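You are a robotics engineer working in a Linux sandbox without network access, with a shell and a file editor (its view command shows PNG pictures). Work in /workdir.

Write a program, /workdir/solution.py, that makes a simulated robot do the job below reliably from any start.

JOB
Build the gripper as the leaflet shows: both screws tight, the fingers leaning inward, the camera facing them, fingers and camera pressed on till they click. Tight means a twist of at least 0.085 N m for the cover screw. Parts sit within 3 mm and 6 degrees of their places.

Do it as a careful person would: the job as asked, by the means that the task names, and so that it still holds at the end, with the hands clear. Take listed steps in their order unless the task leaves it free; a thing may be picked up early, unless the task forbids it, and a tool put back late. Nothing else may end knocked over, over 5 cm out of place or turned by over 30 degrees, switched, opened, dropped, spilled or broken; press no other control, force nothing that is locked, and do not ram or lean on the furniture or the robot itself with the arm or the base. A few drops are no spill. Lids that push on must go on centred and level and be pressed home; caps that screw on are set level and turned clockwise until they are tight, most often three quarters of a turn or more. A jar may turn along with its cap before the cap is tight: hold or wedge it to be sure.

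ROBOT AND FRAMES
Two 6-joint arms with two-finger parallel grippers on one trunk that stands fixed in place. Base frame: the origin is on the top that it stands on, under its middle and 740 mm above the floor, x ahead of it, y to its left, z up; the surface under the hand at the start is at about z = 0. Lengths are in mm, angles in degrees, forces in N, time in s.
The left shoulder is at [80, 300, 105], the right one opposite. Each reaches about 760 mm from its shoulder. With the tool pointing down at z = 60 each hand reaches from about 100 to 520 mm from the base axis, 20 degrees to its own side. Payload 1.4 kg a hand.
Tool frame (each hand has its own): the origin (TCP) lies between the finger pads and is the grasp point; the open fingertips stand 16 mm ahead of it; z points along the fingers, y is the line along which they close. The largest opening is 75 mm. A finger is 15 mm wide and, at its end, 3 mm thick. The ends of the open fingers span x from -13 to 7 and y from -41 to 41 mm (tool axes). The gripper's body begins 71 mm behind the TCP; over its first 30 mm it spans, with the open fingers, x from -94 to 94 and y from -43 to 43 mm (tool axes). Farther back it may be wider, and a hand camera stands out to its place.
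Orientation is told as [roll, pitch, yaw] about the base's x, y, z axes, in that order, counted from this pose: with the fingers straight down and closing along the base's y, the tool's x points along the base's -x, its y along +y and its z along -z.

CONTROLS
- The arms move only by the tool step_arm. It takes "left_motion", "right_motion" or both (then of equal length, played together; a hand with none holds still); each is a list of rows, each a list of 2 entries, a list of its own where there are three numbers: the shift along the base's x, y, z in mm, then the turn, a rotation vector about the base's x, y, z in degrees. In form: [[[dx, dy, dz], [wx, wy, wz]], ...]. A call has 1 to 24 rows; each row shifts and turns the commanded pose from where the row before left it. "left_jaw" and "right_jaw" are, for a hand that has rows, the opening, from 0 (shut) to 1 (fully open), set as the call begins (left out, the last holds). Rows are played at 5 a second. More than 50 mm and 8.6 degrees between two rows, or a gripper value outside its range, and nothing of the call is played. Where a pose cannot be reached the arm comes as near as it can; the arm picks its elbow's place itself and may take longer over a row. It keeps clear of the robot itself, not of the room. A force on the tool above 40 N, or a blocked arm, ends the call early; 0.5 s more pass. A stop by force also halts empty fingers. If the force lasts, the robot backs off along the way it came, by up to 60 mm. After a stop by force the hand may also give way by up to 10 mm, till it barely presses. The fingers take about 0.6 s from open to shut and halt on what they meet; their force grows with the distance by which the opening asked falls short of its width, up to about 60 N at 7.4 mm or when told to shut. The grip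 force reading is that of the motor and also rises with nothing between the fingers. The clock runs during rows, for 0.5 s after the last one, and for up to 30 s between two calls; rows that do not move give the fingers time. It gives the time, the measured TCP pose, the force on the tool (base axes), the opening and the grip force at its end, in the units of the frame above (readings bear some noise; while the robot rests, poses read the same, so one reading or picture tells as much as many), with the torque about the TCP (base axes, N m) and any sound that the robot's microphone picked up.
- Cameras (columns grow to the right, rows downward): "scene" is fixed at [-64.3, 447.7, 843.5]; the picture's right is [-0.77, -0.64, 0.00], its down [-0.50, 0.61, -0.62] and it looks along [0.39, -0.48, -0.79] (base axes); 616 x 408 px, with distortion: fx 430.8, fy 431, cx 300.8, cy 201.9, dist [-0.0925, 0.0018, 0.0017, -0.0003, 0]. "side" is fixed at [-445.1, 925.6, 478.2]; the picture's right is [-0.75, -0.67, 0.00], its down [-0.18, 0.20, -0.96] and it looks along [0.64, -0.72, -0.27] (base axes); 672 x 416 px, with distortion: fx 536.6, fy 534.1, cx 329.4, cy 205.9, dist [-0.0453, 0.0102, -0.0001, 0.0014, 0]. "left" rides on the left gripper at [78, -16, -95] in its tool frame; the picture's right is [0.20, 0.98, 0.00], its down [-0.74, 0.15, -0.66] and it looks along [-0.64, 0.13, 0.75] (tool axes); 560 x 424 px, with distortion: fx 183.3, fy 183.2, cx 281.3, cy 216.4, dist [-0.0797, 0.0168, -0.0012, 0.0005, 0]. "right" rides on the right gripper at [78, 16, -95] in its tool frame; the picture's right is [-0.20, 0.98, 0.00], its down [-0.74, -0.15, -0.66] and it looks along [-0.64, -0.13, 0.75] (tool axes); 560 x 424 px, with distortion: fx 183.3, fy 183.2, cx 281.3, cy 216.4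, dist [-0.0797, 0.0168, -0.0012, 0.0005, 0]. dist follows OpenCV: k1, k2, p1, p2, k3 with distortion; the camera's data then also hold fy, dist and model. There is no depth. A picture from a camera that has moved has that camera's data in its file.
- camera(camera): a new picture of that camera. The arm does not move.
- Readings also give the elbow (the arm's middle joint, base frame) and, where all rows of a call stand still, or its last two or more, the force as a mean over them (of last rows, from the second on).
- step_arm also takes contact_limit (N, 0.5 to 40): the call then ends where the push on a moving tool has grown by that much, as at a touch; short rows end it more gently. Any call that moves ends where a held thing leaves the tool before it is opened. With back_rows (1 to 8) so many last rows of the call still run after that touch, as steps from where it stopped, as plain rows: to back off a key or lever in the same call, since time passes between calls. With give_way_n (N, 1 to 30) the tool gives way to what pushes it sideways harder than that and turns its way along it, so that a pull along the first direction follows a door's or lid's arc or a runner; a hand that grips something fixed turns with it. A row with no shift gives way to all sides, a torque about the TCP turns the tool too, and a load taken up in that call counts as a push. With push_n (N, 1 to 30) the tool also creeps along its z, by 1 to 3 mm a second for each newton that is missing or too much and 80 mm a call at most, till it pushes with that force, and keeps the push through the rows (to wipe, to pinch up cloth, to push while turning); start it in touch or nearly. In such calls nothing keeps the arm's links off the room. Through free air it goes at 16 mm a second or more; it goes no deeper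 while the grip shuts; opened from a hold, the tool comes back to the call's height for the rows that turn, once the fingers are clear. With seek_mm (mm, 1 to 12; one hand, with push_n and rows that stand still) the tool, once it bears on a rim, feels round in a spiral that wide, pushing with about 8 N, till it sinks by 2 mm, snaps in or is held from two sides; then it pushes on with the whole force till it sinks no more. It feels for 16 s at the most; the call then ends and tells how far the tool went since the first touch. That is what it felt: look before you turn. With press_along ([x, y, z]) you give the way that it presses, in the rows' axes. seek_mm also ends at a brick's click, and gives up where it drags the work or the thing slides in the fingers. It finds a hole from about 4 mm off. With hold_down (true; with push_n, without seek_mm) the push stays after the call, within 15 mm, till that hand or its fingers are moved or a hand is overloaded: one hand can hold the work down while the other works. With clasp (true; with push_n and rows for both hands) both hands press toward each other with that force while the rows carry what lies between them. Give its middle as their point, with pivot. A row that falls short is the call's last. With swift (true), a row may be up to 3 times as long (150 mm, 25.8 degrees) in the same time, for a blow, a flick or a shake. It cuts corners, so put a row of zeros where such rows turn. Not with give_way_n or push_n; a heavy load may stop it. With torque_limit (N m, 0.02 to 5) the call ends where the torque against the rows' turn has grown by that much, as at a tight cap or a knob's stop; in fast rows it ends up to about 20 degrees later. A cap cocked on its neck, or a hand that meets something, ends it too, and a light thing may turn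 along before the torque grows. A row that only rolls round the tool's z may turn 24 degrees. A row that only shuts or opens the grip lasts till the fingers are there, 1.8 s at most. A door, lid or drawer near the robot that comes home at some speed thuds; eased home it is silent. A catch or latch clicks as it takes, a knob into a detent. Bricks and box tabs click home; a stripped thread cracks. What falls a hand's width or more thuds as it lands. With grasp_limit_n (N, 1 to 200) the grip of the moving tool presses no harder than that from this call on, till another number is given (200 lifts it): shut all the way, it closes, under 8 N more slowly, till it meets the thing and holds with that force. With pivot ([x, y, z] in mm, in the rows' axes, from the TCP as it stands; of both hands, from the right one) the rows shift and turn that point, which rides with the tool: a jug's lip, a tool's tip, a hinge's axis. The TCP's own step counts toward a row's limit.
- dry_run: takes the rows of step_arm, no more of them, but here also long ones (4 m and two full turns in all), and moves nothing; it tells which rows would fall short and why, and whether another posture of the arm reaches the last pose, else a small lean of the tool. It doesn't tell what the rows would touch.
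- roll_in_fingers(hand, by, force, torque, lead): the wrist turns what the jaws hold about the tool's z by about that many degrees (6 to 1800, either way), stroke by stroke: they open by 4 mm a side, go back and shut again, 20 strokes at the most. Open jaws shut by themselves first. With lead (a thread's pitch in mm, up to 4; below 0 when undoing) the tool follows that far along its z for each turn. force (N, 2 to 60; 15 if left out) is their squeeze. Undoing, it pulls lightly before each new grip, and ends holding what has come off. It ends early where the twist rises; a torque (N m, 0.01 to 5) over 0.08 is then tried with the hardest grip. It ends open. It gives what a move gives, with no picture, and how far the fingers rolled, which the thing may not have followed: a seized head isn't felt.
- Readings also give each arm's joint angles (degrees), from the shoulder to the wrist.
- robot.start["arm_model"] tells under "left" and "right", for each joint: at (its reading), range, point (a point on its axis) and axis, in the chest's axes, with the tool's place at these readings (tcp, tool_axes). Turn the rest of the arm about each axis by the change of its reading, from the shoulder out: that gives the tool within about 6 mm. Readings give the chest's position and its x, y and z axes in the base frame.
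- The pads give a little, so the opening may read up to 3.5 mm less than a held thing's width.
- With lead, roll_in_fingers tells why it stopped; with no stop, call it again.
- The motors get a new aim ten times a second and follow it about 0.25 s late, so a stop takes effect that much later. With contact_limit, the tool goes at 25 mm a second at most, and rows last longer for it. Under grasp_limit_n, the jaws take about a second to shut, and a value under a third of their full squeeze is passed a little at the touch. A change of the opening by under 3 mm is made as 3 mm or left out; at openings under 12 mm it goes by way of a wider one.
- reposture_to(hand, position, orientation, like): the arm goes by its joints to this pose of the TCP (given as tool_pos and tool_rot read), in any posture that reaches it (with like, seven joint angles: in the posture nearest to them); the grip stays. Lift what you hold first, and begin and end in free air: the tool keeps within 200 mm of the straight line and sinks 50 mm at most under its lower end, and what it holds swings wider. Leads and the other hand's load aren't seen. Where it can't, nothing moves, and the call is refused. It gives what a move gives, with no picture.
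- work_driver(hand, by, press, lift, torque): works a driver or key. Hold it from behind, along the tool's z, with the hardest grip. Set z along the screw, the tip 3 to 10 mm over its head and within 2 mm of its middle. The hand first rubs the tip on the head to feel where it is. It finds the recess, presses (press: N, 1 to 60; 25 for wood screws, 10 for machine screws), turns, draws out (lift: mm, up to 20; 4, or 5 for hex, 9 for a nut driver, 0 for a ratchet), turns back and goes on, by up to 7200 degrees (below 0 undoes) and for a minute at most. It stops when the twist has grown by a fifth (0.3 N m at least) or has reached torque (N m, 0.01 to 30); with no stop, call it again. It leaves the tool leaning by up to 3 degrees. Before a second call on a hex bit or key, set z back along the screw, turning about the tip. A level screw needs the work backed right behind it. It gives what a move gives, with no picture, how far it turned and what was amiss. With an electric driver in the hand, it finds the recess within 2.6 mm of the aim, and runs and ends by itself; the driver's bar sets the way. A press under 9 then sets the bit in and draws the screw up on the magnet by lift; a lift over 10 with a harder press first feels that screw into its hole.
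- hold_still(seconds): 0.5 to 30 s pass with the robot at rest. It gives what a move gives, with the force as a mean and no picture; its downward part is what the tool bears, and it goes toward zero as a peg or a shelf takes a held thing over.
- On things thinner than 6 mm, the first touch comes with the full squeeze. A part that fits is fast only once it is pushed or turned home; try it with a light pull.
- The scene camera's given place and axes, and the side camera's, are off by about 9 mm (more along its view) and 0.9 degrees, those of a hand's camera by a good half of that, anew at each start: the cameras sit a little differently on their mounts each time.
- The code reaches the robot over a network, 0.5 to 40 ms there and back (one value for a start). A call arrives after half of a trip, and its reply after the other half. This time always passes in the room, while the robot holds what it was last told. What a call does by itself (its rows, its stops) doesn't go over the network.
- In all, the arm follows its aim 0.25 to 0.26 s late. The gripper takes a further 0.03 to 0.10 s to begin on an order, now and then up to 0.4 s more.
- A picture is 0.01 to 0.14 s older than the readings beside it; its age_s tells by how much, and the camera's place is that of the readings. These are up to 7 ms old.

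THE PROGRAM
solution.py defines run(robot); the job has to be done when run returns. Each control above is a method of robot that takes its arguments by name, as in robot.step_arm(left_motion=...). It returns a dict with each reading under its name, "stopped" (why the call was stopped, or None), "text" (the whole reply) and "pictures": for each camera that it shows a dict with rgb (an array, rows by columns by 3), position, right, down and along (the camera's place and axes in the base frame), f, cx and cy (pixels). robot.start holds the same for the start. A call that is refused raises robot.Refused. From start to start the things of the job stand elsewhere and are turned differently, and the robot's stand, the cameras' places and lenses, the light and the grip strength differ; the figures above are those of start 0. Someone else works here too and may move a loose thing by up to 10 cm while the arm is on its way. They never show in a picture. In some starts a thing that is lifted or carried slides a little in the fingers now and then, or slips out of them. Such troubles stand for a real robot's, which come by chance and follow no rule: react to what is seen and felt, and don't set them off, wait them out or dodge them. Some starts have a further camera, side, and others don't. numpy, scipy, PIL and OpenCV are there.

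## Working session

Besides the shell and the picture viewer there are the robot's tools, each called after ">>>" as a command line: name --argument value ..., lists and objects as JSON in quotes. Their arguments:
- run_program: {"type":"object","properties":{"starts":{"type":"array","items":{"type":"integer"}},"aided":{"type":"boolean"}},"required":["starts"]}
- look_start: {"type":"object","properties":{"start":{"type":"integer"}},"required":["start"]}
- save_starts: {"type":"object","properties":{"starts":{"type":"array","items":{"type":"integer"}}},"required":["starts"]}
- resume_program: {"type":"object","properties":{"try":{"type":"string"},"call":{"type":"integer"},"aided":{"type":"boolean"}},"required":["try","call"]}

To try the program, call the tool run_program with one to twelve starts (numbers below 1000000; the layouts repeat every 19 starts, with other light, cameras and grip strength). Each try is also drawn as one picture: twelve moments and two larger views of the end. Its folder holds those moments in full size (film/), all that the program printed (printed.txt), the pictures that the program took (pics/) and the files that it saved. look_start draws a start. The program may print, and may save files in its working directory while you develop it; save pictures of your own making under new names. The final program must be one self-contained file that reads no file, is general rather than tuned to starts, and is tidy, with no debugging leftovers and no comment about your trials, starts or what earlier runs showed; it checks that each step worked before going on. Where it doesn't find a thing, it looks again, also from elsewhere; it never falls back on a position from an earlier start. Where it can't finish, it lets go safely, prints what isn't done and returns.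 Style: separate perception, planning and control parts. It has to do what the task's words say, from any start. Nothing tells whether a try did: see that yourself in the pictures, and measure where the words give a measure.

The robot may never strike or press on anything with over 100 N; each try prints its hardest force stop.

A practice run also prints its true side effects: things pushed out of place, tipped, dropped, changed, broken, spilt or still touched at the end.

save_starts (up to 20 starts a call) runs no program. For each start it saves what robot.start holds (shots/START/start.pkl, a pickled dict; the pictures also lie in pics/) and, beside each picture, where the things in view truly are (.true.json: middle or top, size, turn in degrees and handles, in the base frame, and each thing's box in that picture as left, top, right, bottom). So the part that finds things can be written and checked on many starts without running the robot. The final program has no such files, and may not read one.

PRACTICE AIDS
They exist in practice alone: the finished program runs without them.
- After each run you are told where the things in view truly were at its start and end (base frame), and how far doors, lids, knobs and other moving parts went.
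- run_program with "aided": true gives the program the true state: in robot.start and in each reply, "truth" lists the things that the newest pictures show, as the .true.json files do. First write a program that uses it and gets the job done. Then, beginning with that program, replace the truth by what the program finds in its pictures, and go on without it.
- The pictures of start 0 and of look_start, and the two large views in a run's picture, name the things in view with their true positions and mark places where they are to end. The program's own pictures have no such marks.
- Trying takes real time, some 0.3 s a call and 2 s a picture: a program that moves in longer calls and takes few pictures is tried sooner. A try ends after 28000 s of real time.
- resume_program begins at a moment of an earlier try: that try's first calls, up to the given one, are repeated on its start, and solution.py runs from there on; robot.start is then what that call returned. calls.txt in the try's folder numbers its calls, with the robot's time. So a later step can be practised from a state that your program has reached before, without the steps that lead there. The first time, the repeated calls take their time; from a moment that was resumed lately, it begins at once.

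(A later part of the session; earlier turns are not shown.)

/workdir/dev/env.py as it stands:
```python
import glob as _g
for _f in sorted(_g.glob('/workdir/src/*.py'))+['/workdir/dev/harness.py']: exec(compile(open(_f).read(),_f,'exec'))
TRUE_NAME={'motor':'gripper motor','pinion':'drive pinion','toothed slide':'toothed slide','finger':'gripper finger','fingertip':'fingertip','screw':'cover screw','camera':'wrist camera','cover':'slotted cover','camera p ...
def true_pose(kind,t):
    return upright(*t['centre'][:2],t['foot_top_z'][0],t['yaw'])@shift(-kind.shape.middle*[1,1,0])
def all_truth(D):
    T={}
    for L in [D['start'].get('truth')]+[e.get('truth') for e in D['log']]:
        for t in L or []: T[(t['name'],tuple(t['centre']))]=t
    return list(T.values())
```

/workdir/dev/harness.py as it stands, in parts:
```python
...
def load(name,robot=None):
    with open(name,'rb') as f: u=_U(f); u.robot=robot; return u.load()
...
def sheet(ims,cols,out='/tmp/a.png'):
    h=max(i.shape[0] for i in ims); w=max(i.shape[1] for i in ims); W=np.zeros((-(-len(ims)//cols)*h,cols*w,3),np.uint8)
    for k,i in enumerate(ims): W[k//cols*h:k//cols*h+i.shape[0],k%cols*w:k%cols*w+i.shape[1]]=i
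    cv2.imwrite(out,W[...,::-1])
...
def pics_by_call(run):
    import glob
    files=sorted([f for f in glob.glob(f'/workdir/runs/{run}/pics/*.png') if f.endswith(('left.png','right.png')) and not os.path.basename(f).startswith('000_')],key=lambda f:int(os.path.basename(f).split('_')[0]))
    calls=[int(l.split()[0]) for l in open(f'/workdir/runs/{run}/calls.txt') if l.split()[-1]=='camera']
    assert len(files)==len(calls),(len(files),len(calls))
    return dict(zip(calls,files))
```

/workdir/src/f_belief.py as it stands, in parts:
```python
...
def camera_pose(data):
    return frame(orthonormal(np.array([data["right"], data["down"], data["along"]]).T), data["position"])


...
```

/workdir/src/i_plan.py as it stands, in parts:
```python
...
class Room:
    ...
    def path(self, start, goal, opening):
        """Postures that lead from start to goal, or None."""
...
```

```bash
cd /workdir; python - <<'EOF'
import cv2,glob,numpy as np
f=sorted(glob.glob('runs/045_start202/pics/*.png'),key=lambda f:int(f.split('/')[-1].split('_')[0]))
print(len(f),f[:3],f[-3:])
calls=[l.split() for l in open('runs/045_start202/calls.txt')]
cams=[(c[0],c[1]) for c in calls if c[-1]=='camera']
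print(len(cams)); print([(i,c) for i,c in enumerate(cams) if 1050<float(c[1])<1800])
EOF
```

```text
356 ['runs/045_start202/pics/000_scene.png', 'runs/045_start202/pics/000_left.png', 'runs/045_start202/pics/000_right.png'] ['runs/045_start202/pics/1749_left.png', 'runs/045_start202/pics/1767_left.png', 'runs/045_start202/pics/1774_left.png']
352
[(116, ('613', '1070.8')), (117, ('616', '1080.4')), (118, ('618', '1085.2')), (119, ('620', '1089.7')), (120, ('623', '1098.0')), (121, ('626', '1106.5')), (122, ('630', '1110.0')), (123, ('637', '1114.3')), (124, ('641', '1120.1')), (125, ('643', '1122.8')), (126, ('650', '1127.8')), (127, ('658', '1135.6')), (128, ('666', '1143.4')), (129, ('674', '1151.2')), (130, ('682', '1159.0')), (131, ('690', '1166.3')), (132, ('698', '1174.2')), (133, ('706', '1181.4')), (134, ('714', '1188.8')), (135, ('722', '1196.9')), (136, ('730', '1204.1')), (137, ('738', '1211.4')), (138, ('746', '1219.3')), (139, ('754', '1227.1')), (140, ('762', '1234.3')), (141, ('770', '1242.1')), (142, ('778', '1249.3')), (143, ('786', '1256.5')), (144, ('795', '1275.0')), (145, ('798', '1283.7')), (146, ('801', '1293.1')), (147, ('804', '1300.9')), (148, ('806', '1309.8')), (149, ('809', '1316.7')), (150, ('811', '1321.3')), (151, ('814', '1330.2')), (152, ('818', '1355.3')), (153, ('820', '1356.8')), (154, ('825', '1359.9')), (155, ('829', '1365.7')), (156, ('832', '1373.1')), (157, ('840', '1390.1')), (158, ('842', '1394.2')), (159, ('845', '1401.7')), (160, ('848', '1410.0')), (161, ('851', '1423.0')), (162, ('854', '1431.1')), (163, ('856', '1436.5')), (164, ('860', '1447.6')), (165, ('865', '1460.9')), (166, ('872', '1468.4')), (167, ('879', '1473.4')), (168, ('884', '1480.5')), (169, ('886', '1484.3')), (170, ('888', '1488.2')), (171, ('891', '1496.8')),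 (172, ('895', '1512.5')), (173, ('898', '1519.1')), (174, ('902', '1530.6')), (175, ('904', '1535.2')), (176, ('908', '1556.8')), (177, ('910', '1558.2')), (178, ('913', '1560.3')), (179, ('917', '1566.2')), (180, ('920', '1573.5')), (181, ('926', '1581.8')), (182, ('929', '1590.2')), (183, ('931', '1591.9')), (184, ('934', '1593.5')), (185, ('938', '1599.3')), (186, ('941', '1606.1')), (187, ('946', '1609.4')), (188, ('954', '1623.1')), (189, ('956', '1627.2')), (190, ('958', '1628.6')), (191, ('967', '1634.7')), (192, ('971', '1640.5')), (193, ('973', '1644.7')), (194, ('975', '1645.6')), (195, ('981', '1651.5')), (196, ('985', '1655.8')), (197, ('989', '1660.2')), (198, ('995', '1666.0')), (199, ('1000', '1671.0')), (200, ('1004', '1675.4')), (201, ('1008', '1679.8')), (202, ('1013', '1684.9')), (203, ('1018', '1689.9')), (204, ('1023', '1695.0')), (205, ('1028', '1700.1')), (206, ('1031', '1704.3')), (207, ('1035', '1708.8')), (208, ('1038', '1712.5')), (209, ('1043', '1718.3')), (210, ('1050', '1724.8')), (211, ('1053', '1728.4')), (212, ('1060', '1744.2')), (213, ('1067', '1753.2')), (214, ('1070', '1760.3')), (215, ('1073', '1767.7')), (216, ('1075', '1772.6')), (217, ('1078', '1782.8')), (218, ('1082', '1799.2'))]
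```

```bash
cd /workdir/dev; cat > t50.py <<'EOF'
from env import *
import sys
run=sys.argv[1]; calls=list(map(int,sys.argv[2].split(',')))
P=pics_by_call(run); ims=[]
for c in calls:
    im=cv2.imread(P[c])[...,::-1].copy(); im=(255*(im/255)**.75).astype(np.uint8)
    if len(sys.argv)>3:
        x0,y0,x1,y1=map(int,sys.argv[3].split(',')); im=cv2.resize(im[y0:y1,x0:x1],None,fx=420/(x1-x0),fy=420/(x1-x0),interpolation=cv2.INTER_CUBIC)
    else: im=cv2.resize(im,None,fx=.75,fy=.75,interpolation=cv2.INTER_AREA)
    cv2.putText(im,f"{c} {os.path.basename(P[c])[-9:-4]}",(5,18),0,.6,(255,0,0),2); ims.append(im)
sheet(ims,4)
EOF
python t50.py 045_start202 620,623,626,630,637,641,643,650,658,714,786,795,798,801,804,806
```

```text
(no output)
```

View /tmp/a.png

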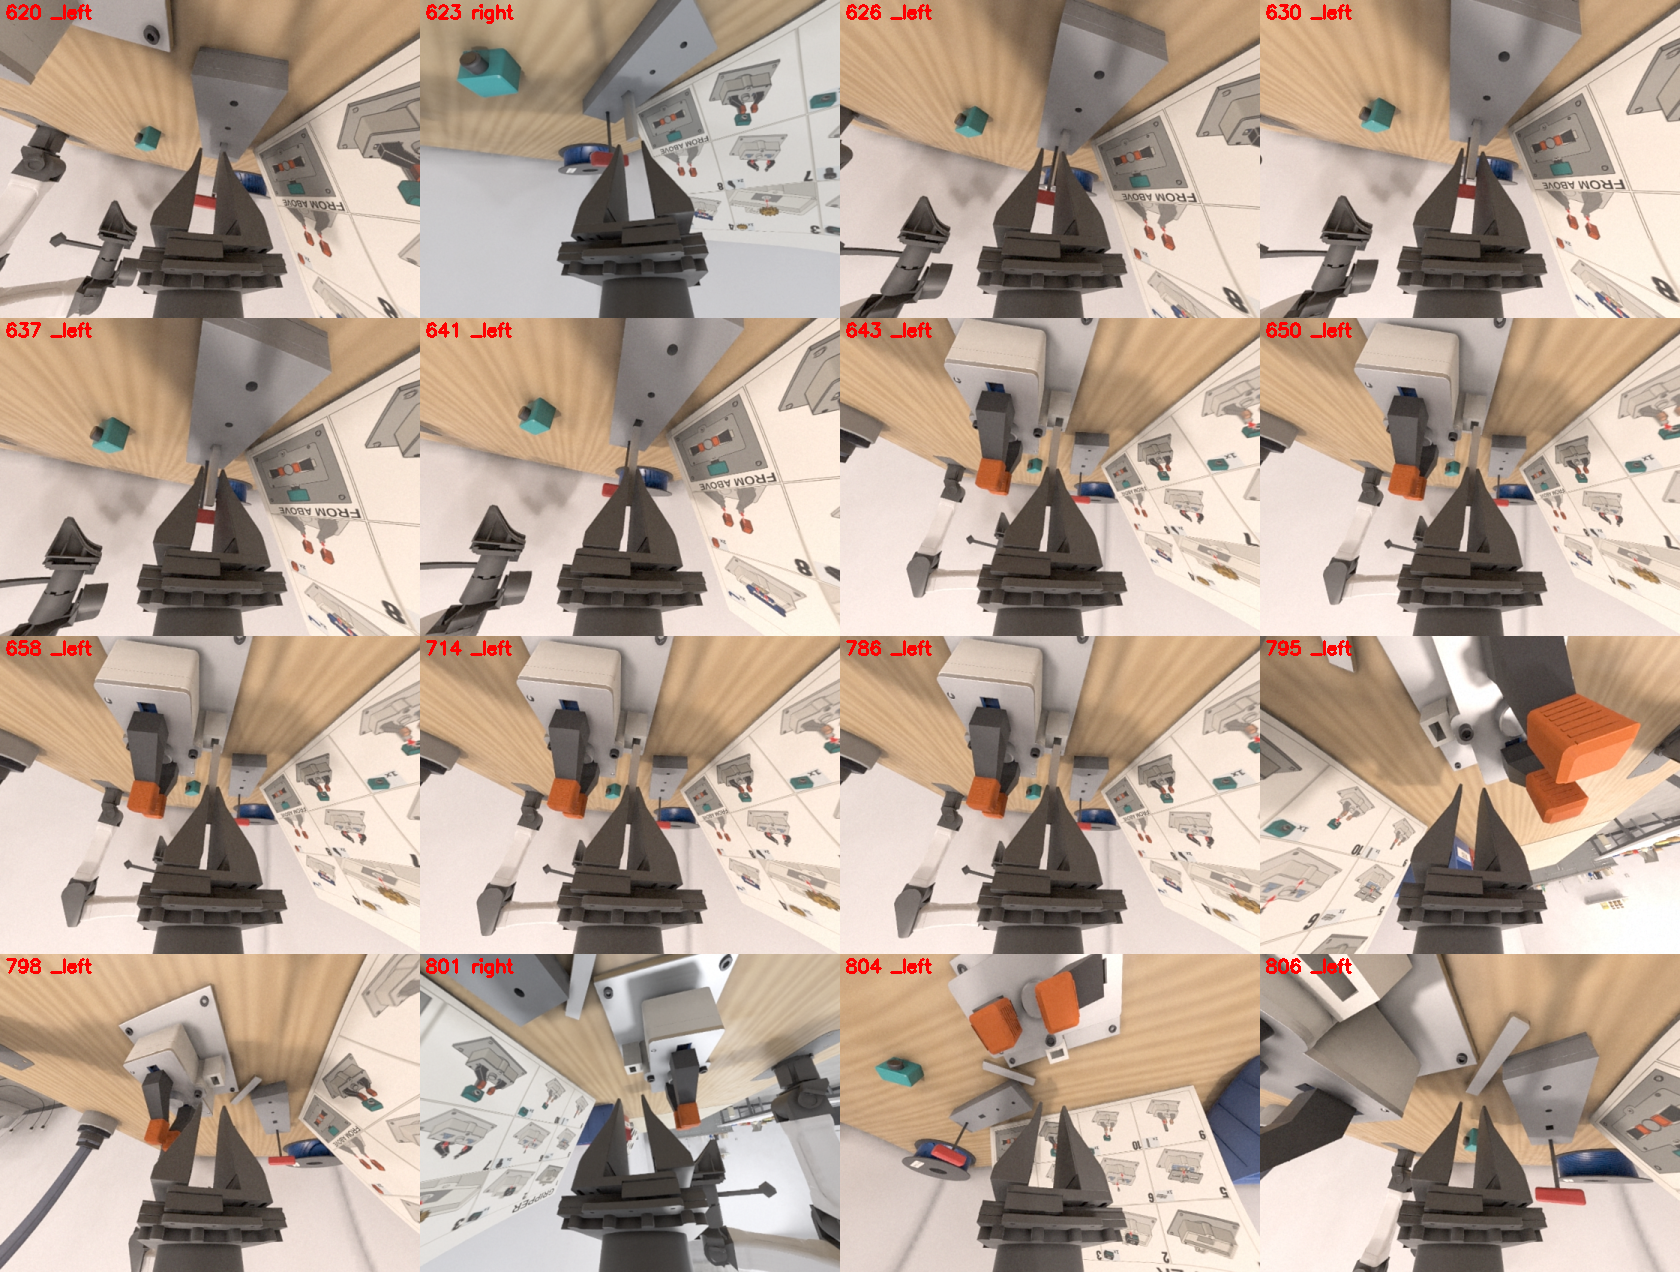

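```bash
cd /workdir/dev; python t50.py 045_start202 641,643,650,658,666,674,682,690,714,738,762,786 230,90,350,220; cp /tmp/a.png /tmp/b.png; sed -n 636,800p ../runs/045_start202/calls.txt | tr '\n' ';' | cut -c1-1500; python - <<'EOF'
calls=[l.split() for l in open('/workdir/runs/045_start205/calls.txt')]
cams=[(int(c[0]),float(c[1])) for c in calls if c[-1]=='camera']
print([c for c in cams if 1050<c[1]<1600])
EOF
```

```text
636 1114.3 s step_arm;637 1114.3 s camera;638 1115.9 s step_arm;639 1118.0 s step_arm;640 1120.1 s step_arm;641 1120.1 s camera;642 1122.8 s step_arm;643 1122.8 s camera;644 1124.2 s step_arm;645 1125.0 s step_arm;646 1125.7 s step_arm;647 1126.4 s step_arm;648 1127.1 s step_arm;649 1127.8 s step_arm;650 1127.8 s camera;651 1130.7 s step_arm;652 1132.0 s step_arm;653 1132.8 s step_arm;654 1133.5 s step_arm;655 1134.2 s step_arm;656 1134.9 s step_arm;657 1135.6 s step_arm;658 1135.6 s camera;659 1138.5 s step_arm;660 1139.8 s step_arm;661 1140.5 s step_arm;662 1141.2 s step_arm;663 1142.0 s step_arm;664 1142.7 s step_arm;665 1143.4 s step_arm;666 1143.4 s camera;667 1146.3 s step_arm;668 1147.6 s step_arm;669 1148.3 s step_arm;670 1149.1 s step_arm;671 1149.8 s step_arm;672 1150.5 s step_arm;673 1151.2 s step_arm;674 1151.2 s camera;675 1154.1 s step_arm;676 1155.4 s step_arm;677 1156.2 s step_arm;678 1156.9 s step_arm;679 1157.6 s step_arm;680 1158.3 s step_arm;681 1159.0 s step_arm;682 1159.0 s camera;683 1162.0 s step_arm;684 1162.7 s step_arm;685 1163.4 s step_arm;686 1164.1 s step_arm;687 1164.8 s step_arm;688 1165.5 s step_arm;689 1166.3 s step_arm;690 1166.3 s camera;691 1169.3 s step_arm;692 1170.6 s step_arm;693 1171.3 s step_arm;694 1172.0 s step_arm;695 1172.7 s step_arm;696 1173.5 s step_arm;697 1174.2 s step_arm;698 1174.2 s camera;699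 1177.1 s step_arm;700 1177.8 s step_arm;701 1178.5 s step_arm;702 1179.3 s step_arm;703 1180.0 s step_arm;704 1180.7 s step_arm;70
[(561, 1051.0), (567, 1059.5), (570, 1067.4), (573, 1070.4), (577, 1073.3), (581, 1079.2), (583, 1084.1), (585, 1085.1), (589, 1089.6), (599, 1107.5), (602, 1115.8), (605, 1118.8), (612, 1124.0), (616, 1129.9), (618, 1135.1), (623, 1138.3), (631, 1146.0), (639, 1153.3), (647, 1161.0), (652, 1166.2), (658, 1172.2), (663, 1177.4), (669, 1183.4), (679, 1203.1), (682, 1211.8), (684, 1213.3), (687, 1215.0), (691, 1220.9), (694, 1228.2), (696, 1229.1), (708, 1252.3), (710, 1256.8), (712, 1258.3), (715, 1259.9), (719, 1265.8), (721, 1269.6), (723, 1270.5), (735, 1294.2), (738, 1301.5), (741, 1304.0), (747, 1308.4), (751, 1314.3), (753, 1318.5), (760, 1323.4), (766, 1329.2), (769, 1332.8), (772, 1336.5), (777, 1341.7), (783, 1347.6), (791, 1354.9), (799, 1362.3), (807, 1369.6), (815, 1377.3), (823, 1384.6), (827, 1389.0), (835, 1396.4), (843, 1403.8), (848, 1409.1), (856, 1417.1), (864, 1424.3), (870, 1430.1), (877, 1444.8), (883, 1453.4), (885, 1456.4), (888, 1463.2), (892, 1474.1), (896, 1486.0), (898, 1495.5), (902, 1498.4), (907, 1502.2), (911, 1508.1), (914, 1515.9), (920, 1524.2), (924, 1535.1), (926, 1537.0), (935, 1542.9), (939, 1548.8), (941, 1553.8), (944, 1555.5), (952, 1569.7), (954, 1573.7), (957, 1576.1), (965, 1581.5), (969, 1587.4), (971, 1591.4), (976, 1594.5)]
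```

View /tmp/b.png

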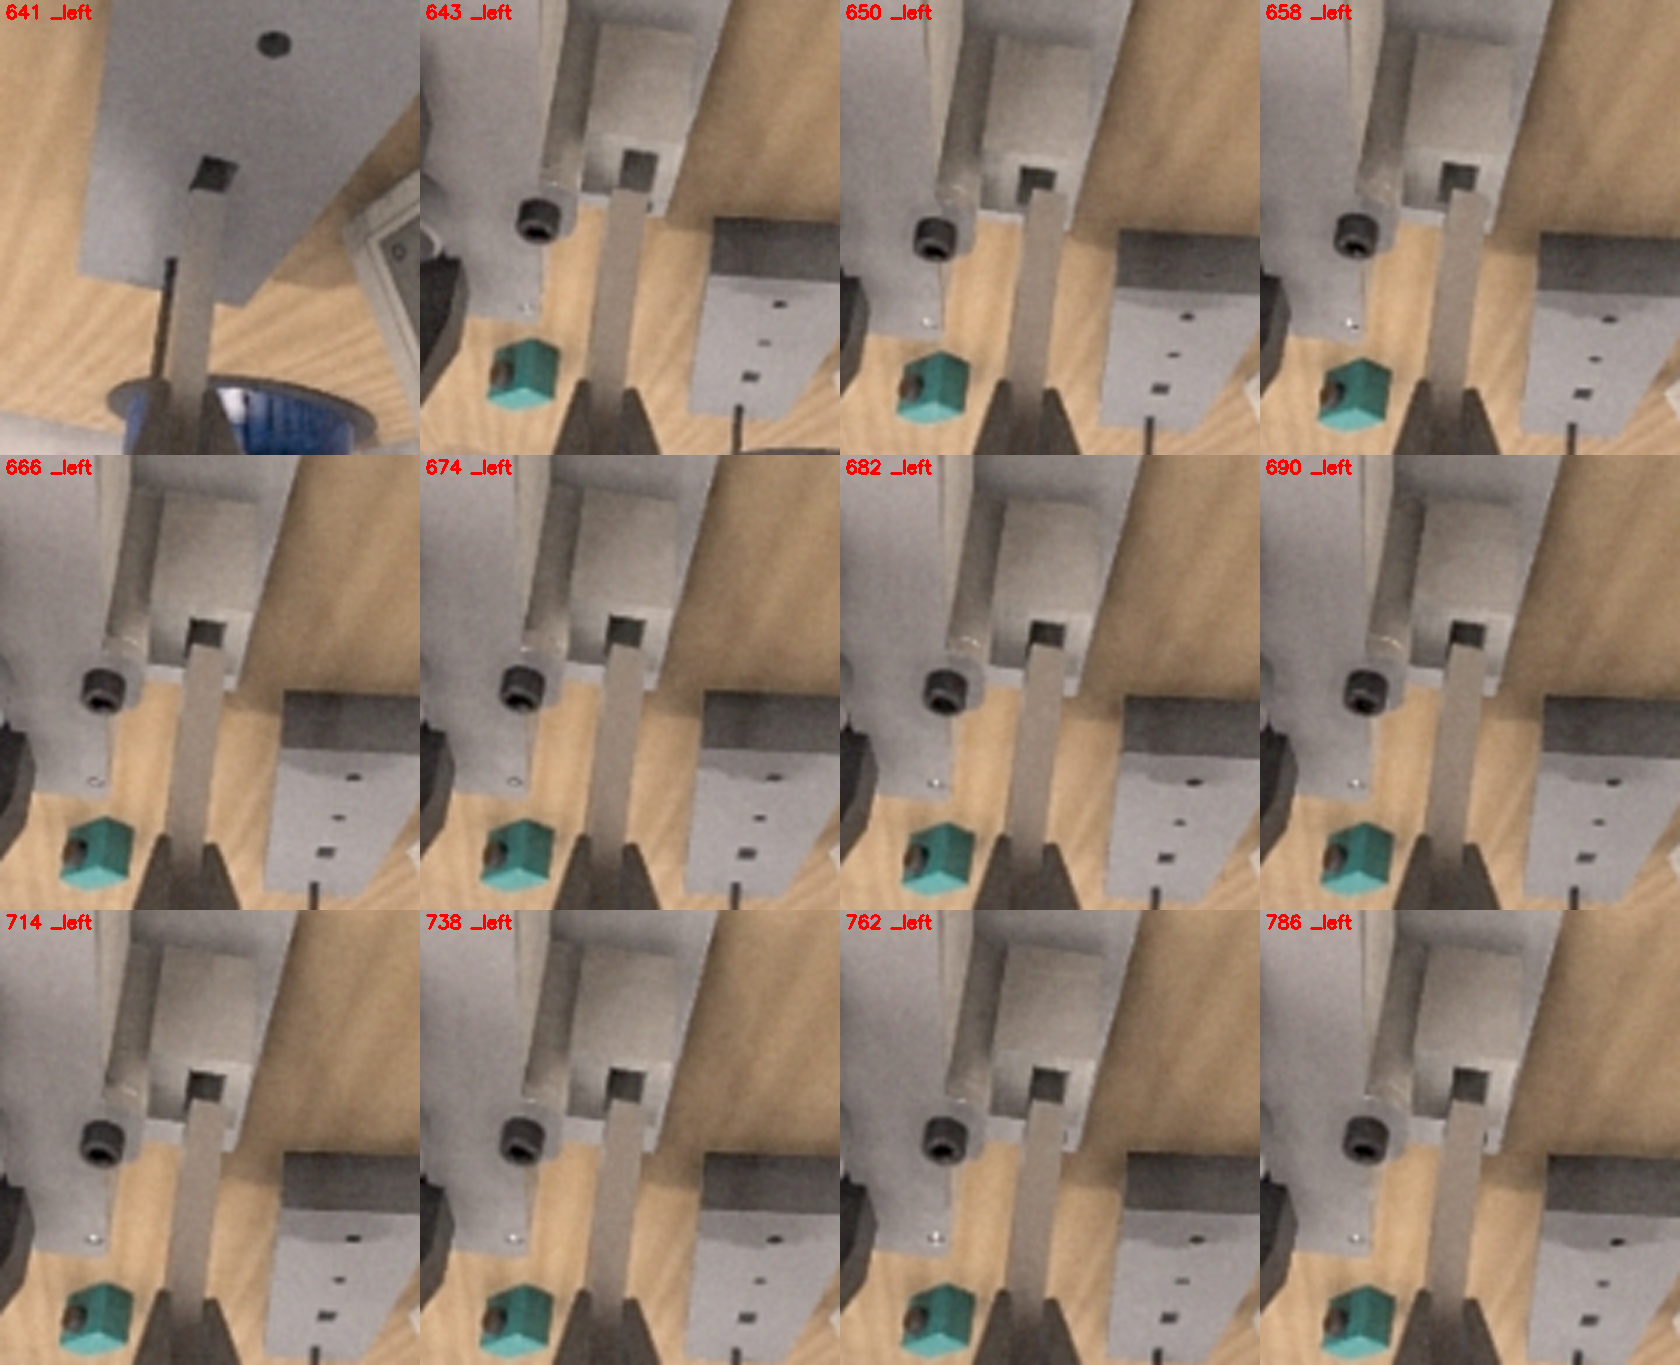

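```bash
cd /workdir/dev; python t50.py 045_start205 738,741,747,751,753,760,766,772,791,807,835,870,877,885,902,914 ; cp /tmp/a.png /tmp/c.png; cat > t51.py <<'EOF'
from env import *
import sys
run=sys.argv[1]; P=pics_by_call(run)
for c,f in P.items():
    if int(sys.argv[2])<=c<=int(sys.argv[3]):
        d=json.load(open(f[:-4]+'.json')); C=camera_pose(d); print(c,f[-9:-4],C[:3,3],C[:3,2],C[:3,0])
print(d.keys())
EOF
python t51.py 045_start202 636 790;  python t51.py 045_start205 745 872; sed -n 1,165p ../src/j_control.py
```

```text
637 _left [462.5  54.9 105.2] [ 0.37 -0.92 -0.13] [ 0.92  0.39 -0.1 ]
641 _left [462.4  55.7 135.3] [ 0.37 -0.92 -0.12] [ 0.92  0.39 -0.09]
643 _left [418.5 240.7 161.1] [ 0.1  -0.97 -0.22] [ 0.99  0.11 -0.05]
650 _left [421.4 237.1 157. ] [ 0.1  -0.97 -0.23] [ 0.99  0.11 -0.03]
658 _left [421.3 233.6 158.9] [ 0.1  -0.96 -0.25] [ 0.99  0.11 -0.03]
666 _left [420.3 233.1 159.6] [ 0.1  -0.96 -0.26] [ 0.99  0.11 -0.03]
674 _left [420.5 233.  159.7] [ 0.1  -0.96 -0.27] [ 0.99  0.11 -0.03]
682 _left [420.5 234.6 160.9] [ 0.1  -0.96 -0.27] [ 0.99  0.11 -0.03]
690 _left [419.3 232.9 160.7] [ 0.1  -0.96 -0.28] [ 0.99  0.11 -0.03]
698 _left [421.3 233.1 161.1] [ 0.09 -0.95 -0.28] [ 0.99  0.11 -0.04]
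706 _left [420.4 233.3 161.2] [ 0.1  -0.95 -0.28] [ 0.99  0.11 -0.03]
714 _left [420.6 232.2 162.1] [ 0.1  -0.95 -0.29] [ 0.99  0.11 -0.03]
722 _left [421.  233.2 160.4] [ 0.1  -0.95 -0.29] [ 0.99  0.11 -0.04]
730 _left [420.  231.6 162. ] [ 0.1  -0.95 -0.29] [ 0.99  0.11 -0.04]
738 _left [420.4 230.5 161.6] [ 0.1  -0.95 -0.3 ] [ 0.99  0.11 -0.04]
746 _left [419.1 231.3 161.3] [ 0.1  -0.95 -0.3 ] [ 0.99  0.11 -0.03]
754 _left [418.7 229.8 162. ] [ 0.1  -0.95 -0.3 ] [ 0.99  0.12 -0.04]
762 _left [419.5 231.1 161.2] [ 0.1  -0.95 -0.3 ] [ 0.99  0.11 -0.04]
770 _left [418.2 231.  161.2] [ 0.1  -0.95 -0.3 ] [ 0.99  0.12 -0.04]
778 _left [419.5 229.2 162.5] [ 0.1  -0.95 -0.31] [ 0.99  0.12 -0.04]
786 _left [419.8 230.7 161.7] [ 0.1  -0.95 -0.31] [ 0.99  0.11 -0.04]
dict_keys(['position', 'right', 'down', 'along', 'f', 'cx', 'cy', 'fy', 'dist', 'model', 'age_s'])
747 right [ 362.6 -200.6  108.4] [ 0.95 -0.24 -0.19] [0.27 0.95 0.14]
751 right [ 361.7 -201.2  138. ] [ 0.95 -0.24 -0.19] [0.27 0.95 0.14]
753 right [306.6  91.7 174.4] [ 0.97 -0.18 -0.19] [0.21 0.96 0.16]
760 right [311.3  95.9 165.5] [ 0.97 -0.18 -0.19] [0.21 0.96 0.17]
766 right [310.4  94.5 166.1] [ 0.97 -0.18 -0.19] [0.21 0.96 0.17]
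769 right [311.   94.6 164.7] [ 0.97 -0.18 -0.19] [0.21 0.96 0.16]
772 right [310.8  92.9 165.3] [ 0.97 -0.17 -0.19] [0.21 0.96 0.17]
777 right [310.2  94.1 165.4] [ 0.97 -0.18 -0.19] [0.21 0.96 0.17]
783 right [309.5  92.6 164.5] [ 0.97 -0.17 -0.19] [0.21 0.96 0.16]
791 right [310.9  92.5 164.2] [ 0.97 -0.17 -0.19] [0.21 0.96 0.17]
799 right [309.   93.7 162.7] [ 0.97 -0.18 -0.19] [0.21 0.96 0.17]
807 right [309.9  92.9 162.5] [ 0.97 -0.17 -0.19] [0.2  0.96 0.17]
815 right [310.   94.7 167.2] [ 0.97 -0.17 -0.19] [0.2  0.96 0.17]
823 right [308.1  92.3 164.7] [ 0.97 -0.17 -0.19] [0.2  0.97 0.16]
827 right [311.5  93.6 163.9] [ 0.97 -0.17 -0.18] [0.2  0.96 0.17]
835 right [304.4  90.1 154.3] [ 0.98 -0.14 -0.12] [0.16 0.97 0.17]
843 right [304.7  84.2 156.8] [ 0.99 -0.12 -0.12] [0.14 0.98 0.17]
848 right [306.9  86.8 155.6] [ 0.99 -0.12 -0.11] [0.13 0.98 0.17]
856 right [303.1  85.  154.9] [ 0.99 -0.12 -0.12] [0.14 0.98 0.17]
864 right [305.4  84.2 154.8] [ 0.99 -0.11 -0.11] [0.13 0.98 0.17]
870 right [304.9  87.1 156.1] [ 0.99 -0.11 -0.12] [0.13 0.98 0.17]
dict_keys(['position', 'right', 'down', 'along', 'f', 'cx', 'cy', 'fy', 'dist', 'model', 'age_s'])


# ----------------------------------------------------------------------------
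# Control
# ----------------------------------------------------------------------------

FULL_OPENING = 75.0


class Trouble(Exception):
    """A step did not work out."""


class Hopeless(Exception):
    """Trying again would be of no use."""


class Rig:
    """The robot's newest readings, and its cameras."""

    def __init__(self, robot, belief):
        self.robot, self.belief = robot, belief
        self.postures, self.openings = {}, {}
        self.note(robot.start)

    def note(self, reading):
        self.reading = reading
        for hand in HANDS:
            self.postures[hand] = self.belief.posture(reading, hand)
            self.openings[hand] = reading[hand + "_opening"]

    def picture(self, hand, reply=None):
        reply = reply or self.robot.camera(camera=hand)
        picture = Picture(reply["pictures"][hand], hand, dict(self.postures), dict(self.openings))
        self.belief.moved(hand, picture.postures[hand])
        self.belief.aim(picture)
        return picture


class Arm:
    """Moves one arm by its joints, and makes up for their softness and friction."""
    STIFFNESS = np.radians([80, 80, 80, 10, 10, 10])
    FRICTION = np.array([0.2, 0.34, 0.32, 0.27, 0.28, 0.22])

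    def __init__(self, rig, hand):
        self.rig, self.hand, self.chain = rig, hand, rig.belief.chains[hand]
        self.aim, self.sounds = self.posture, []
        self.sag, self.sag_doubt = np.zeros(6), 0.1
        self.stiff, self.shut = False, False

    @property
    def posture(self):
        return self.rig.postures[self.hand]

    @property
    def opening(self):
        return self.rig.openings[self.hand]

    @property
    def true(self):
        return self.rig.belief.arm(self.hand)

    @property
    def pose(self):
        return self.true.pose(self.posture)

    @property
    def force(self):
        reading = self.rig.reading
        return np.array(reading.get(self.hand + "_mean force", reading[self.hand + "_contact_force"]))

    @property
    def held_back(self):
        """Whether the tool trails far behind its aim and strains toward it."""
        return norm((self.true.pose(self.aim - self.sag) - self.pose)[:3, 3]) > 10 and norm(self.force) > 8

    def play(self, aims, rest=0, opening=None, **options):
        """Plays one row for each aim, and some still ones; tells whether a torque limit ended them."""
        aims = [self.aim, *aims]
        aims = aims[:1] + [aim for a, b in zip(aims, aims[1:]) for aim in np.linspace(a, b, self.rows_for(a, b) + 1)[1:]]
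        aims += aims[-1:] * rest
        if opening is not None:
            self.shut = opening == 0
            options[self.hand + "_jaw"] = float(np.clip(opening / FULL_OPENING, 0, 1))
        for first in range(0, len(aims) - 1, 24):
            batch = aims[first:first + 25]
            poses = self.chain.links(batch)[0]
            rows = [[(b[:3, 3] - a[:3, 3]).round(5).tolist(), rotvec(b[:3, :3] @ a[:3, :3].T).round(5).tolist()]
                    for a, b in zip(poses, poses[1:])]
            try:
                reply = self.rig.robot.step_arm(**{self.hand + "_motion": rows}, **options)
            except self.rig.robot.Refused as refusal:
                raise Trouble(f"the {self.hand} arm refused a move: {refusal}") from refusal
            self.rig.note(reply)
            self.sounds += [sound for sound in ("snap", "click") if sound in str(reply.get("heard"))]
            stopped = reply["stopped"] or next((key for key in reply if "out of reach" in key), None)
            if stopped:
                self.aim, self.sag_doubt = self.posture, 0.3
                if "torque" in stopped:
                    return True
                raise Trouble(f"the {self.hand} arm fell short: {stopped}")
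            self.aim = batch[-1]
        return False

    def rows_for(self, start, goal):
        a, b = self.chain.links([start, goal])[0]
        return int(max(norm(b[:3, 3] - a[:3, 3]) / 48, norm(rotvec(b[:3, :3] @ a[:3, :3].T)) / 8.4)) + 1

    def eased(self, start, goal, pace):
        """Aims from start to goal that begin and end gently and go at most pace mm a row."""
        poses = self.chain.links(np.linspace(start, goal, 13))[0]
        length = max(max(norm(b[:3, 3] - a[:3, 3]) / pace, norm(rotvec(b[:3, :3] @ a[:3, :3].T)) / 8)
                     for a, b in zip(poses, poses[1:])) * 12
        if length < 1:
            return [goal] * bool(length > 1e-6)
        count = int(length) + 3
        steps = np.minimum(np.minimum(np.arange(count) + 0.7, count - np.arange(count) - 0.3), 2)
        return list(start + (goal - start) * (np.cumsum(steps) / steps.sum())[:, None])

    def drag(self, lead):
        """How far friction keeps the joints behind an aim that led them by so much."""
        return self.FRICTION * np.tanh(lead / 0.5)

    def learn_sag(self, before):
        """Notes where the joints hang in free air, after a move from that posture."""
        self.sag_doubt += 0.001 + (0.02 * norm(self.posture - before)) ** 2
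        gain = self.sag_doubt / (self.sag_doubt + 0.025)
        self.sag = self.sag + gain * (self.aim - self.posture - self.drag(self.aim - self.sag - before) - self.sag)
        self.sag_doubt *= 1 - gain

    def aim_for(self, posture, start):
        """The aim that brings the joints from start to that posture in free air."""
        lead = posture - start
        for _ in range(4):
            lead = posture - start + self.drag(lead)
        return start + self.sag + lead

    def travel(self, path, opening=None, pace=40):
        stops = [self.posture]
        for posture in path:
            if np.abs(posture - stops[-1]).max() > 1e-3:
                stops.append(posture)
        ends = [self.aim] + [self.aim_for(b, a) for a, b in zip(stops, stops[1:])]
        self.play([aim for a, b in zip(ends, ends[1:]) for aim in self.eased(a, b, pace)], 1, opening)
        self.learn_sag(stops[max(len(stops) - 2, 0)])

    def solve(self, goal):
        (posture,), (room,) = self.true.solve(goal, self.posture)
        if room < 0.3:
            raise Trouble(f"the {self.hand} arm cannot reach that far")
        return posture

    def toward(self, goal):
        """One move toward a pose in free air."""
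        before = self.posture
        aims = self.eased(self.aim, self.aim_for(self.solve(goal), before), 12)
        self.play(aims, int(not aims))
        self.learn_sag(before)

    def miss(self, goal, point):
        """By how much a point of the tool, and the tool's axes, fall short of a goal."""
        pose = self.pose
        return np.r_[apply(goal, point) - apply(pose, point), rotvec(goal[:3, :3] @ pose[:3, :3].T)]

    def settle(self, goal, within=1.0, point=(0, 0, 10)):
```

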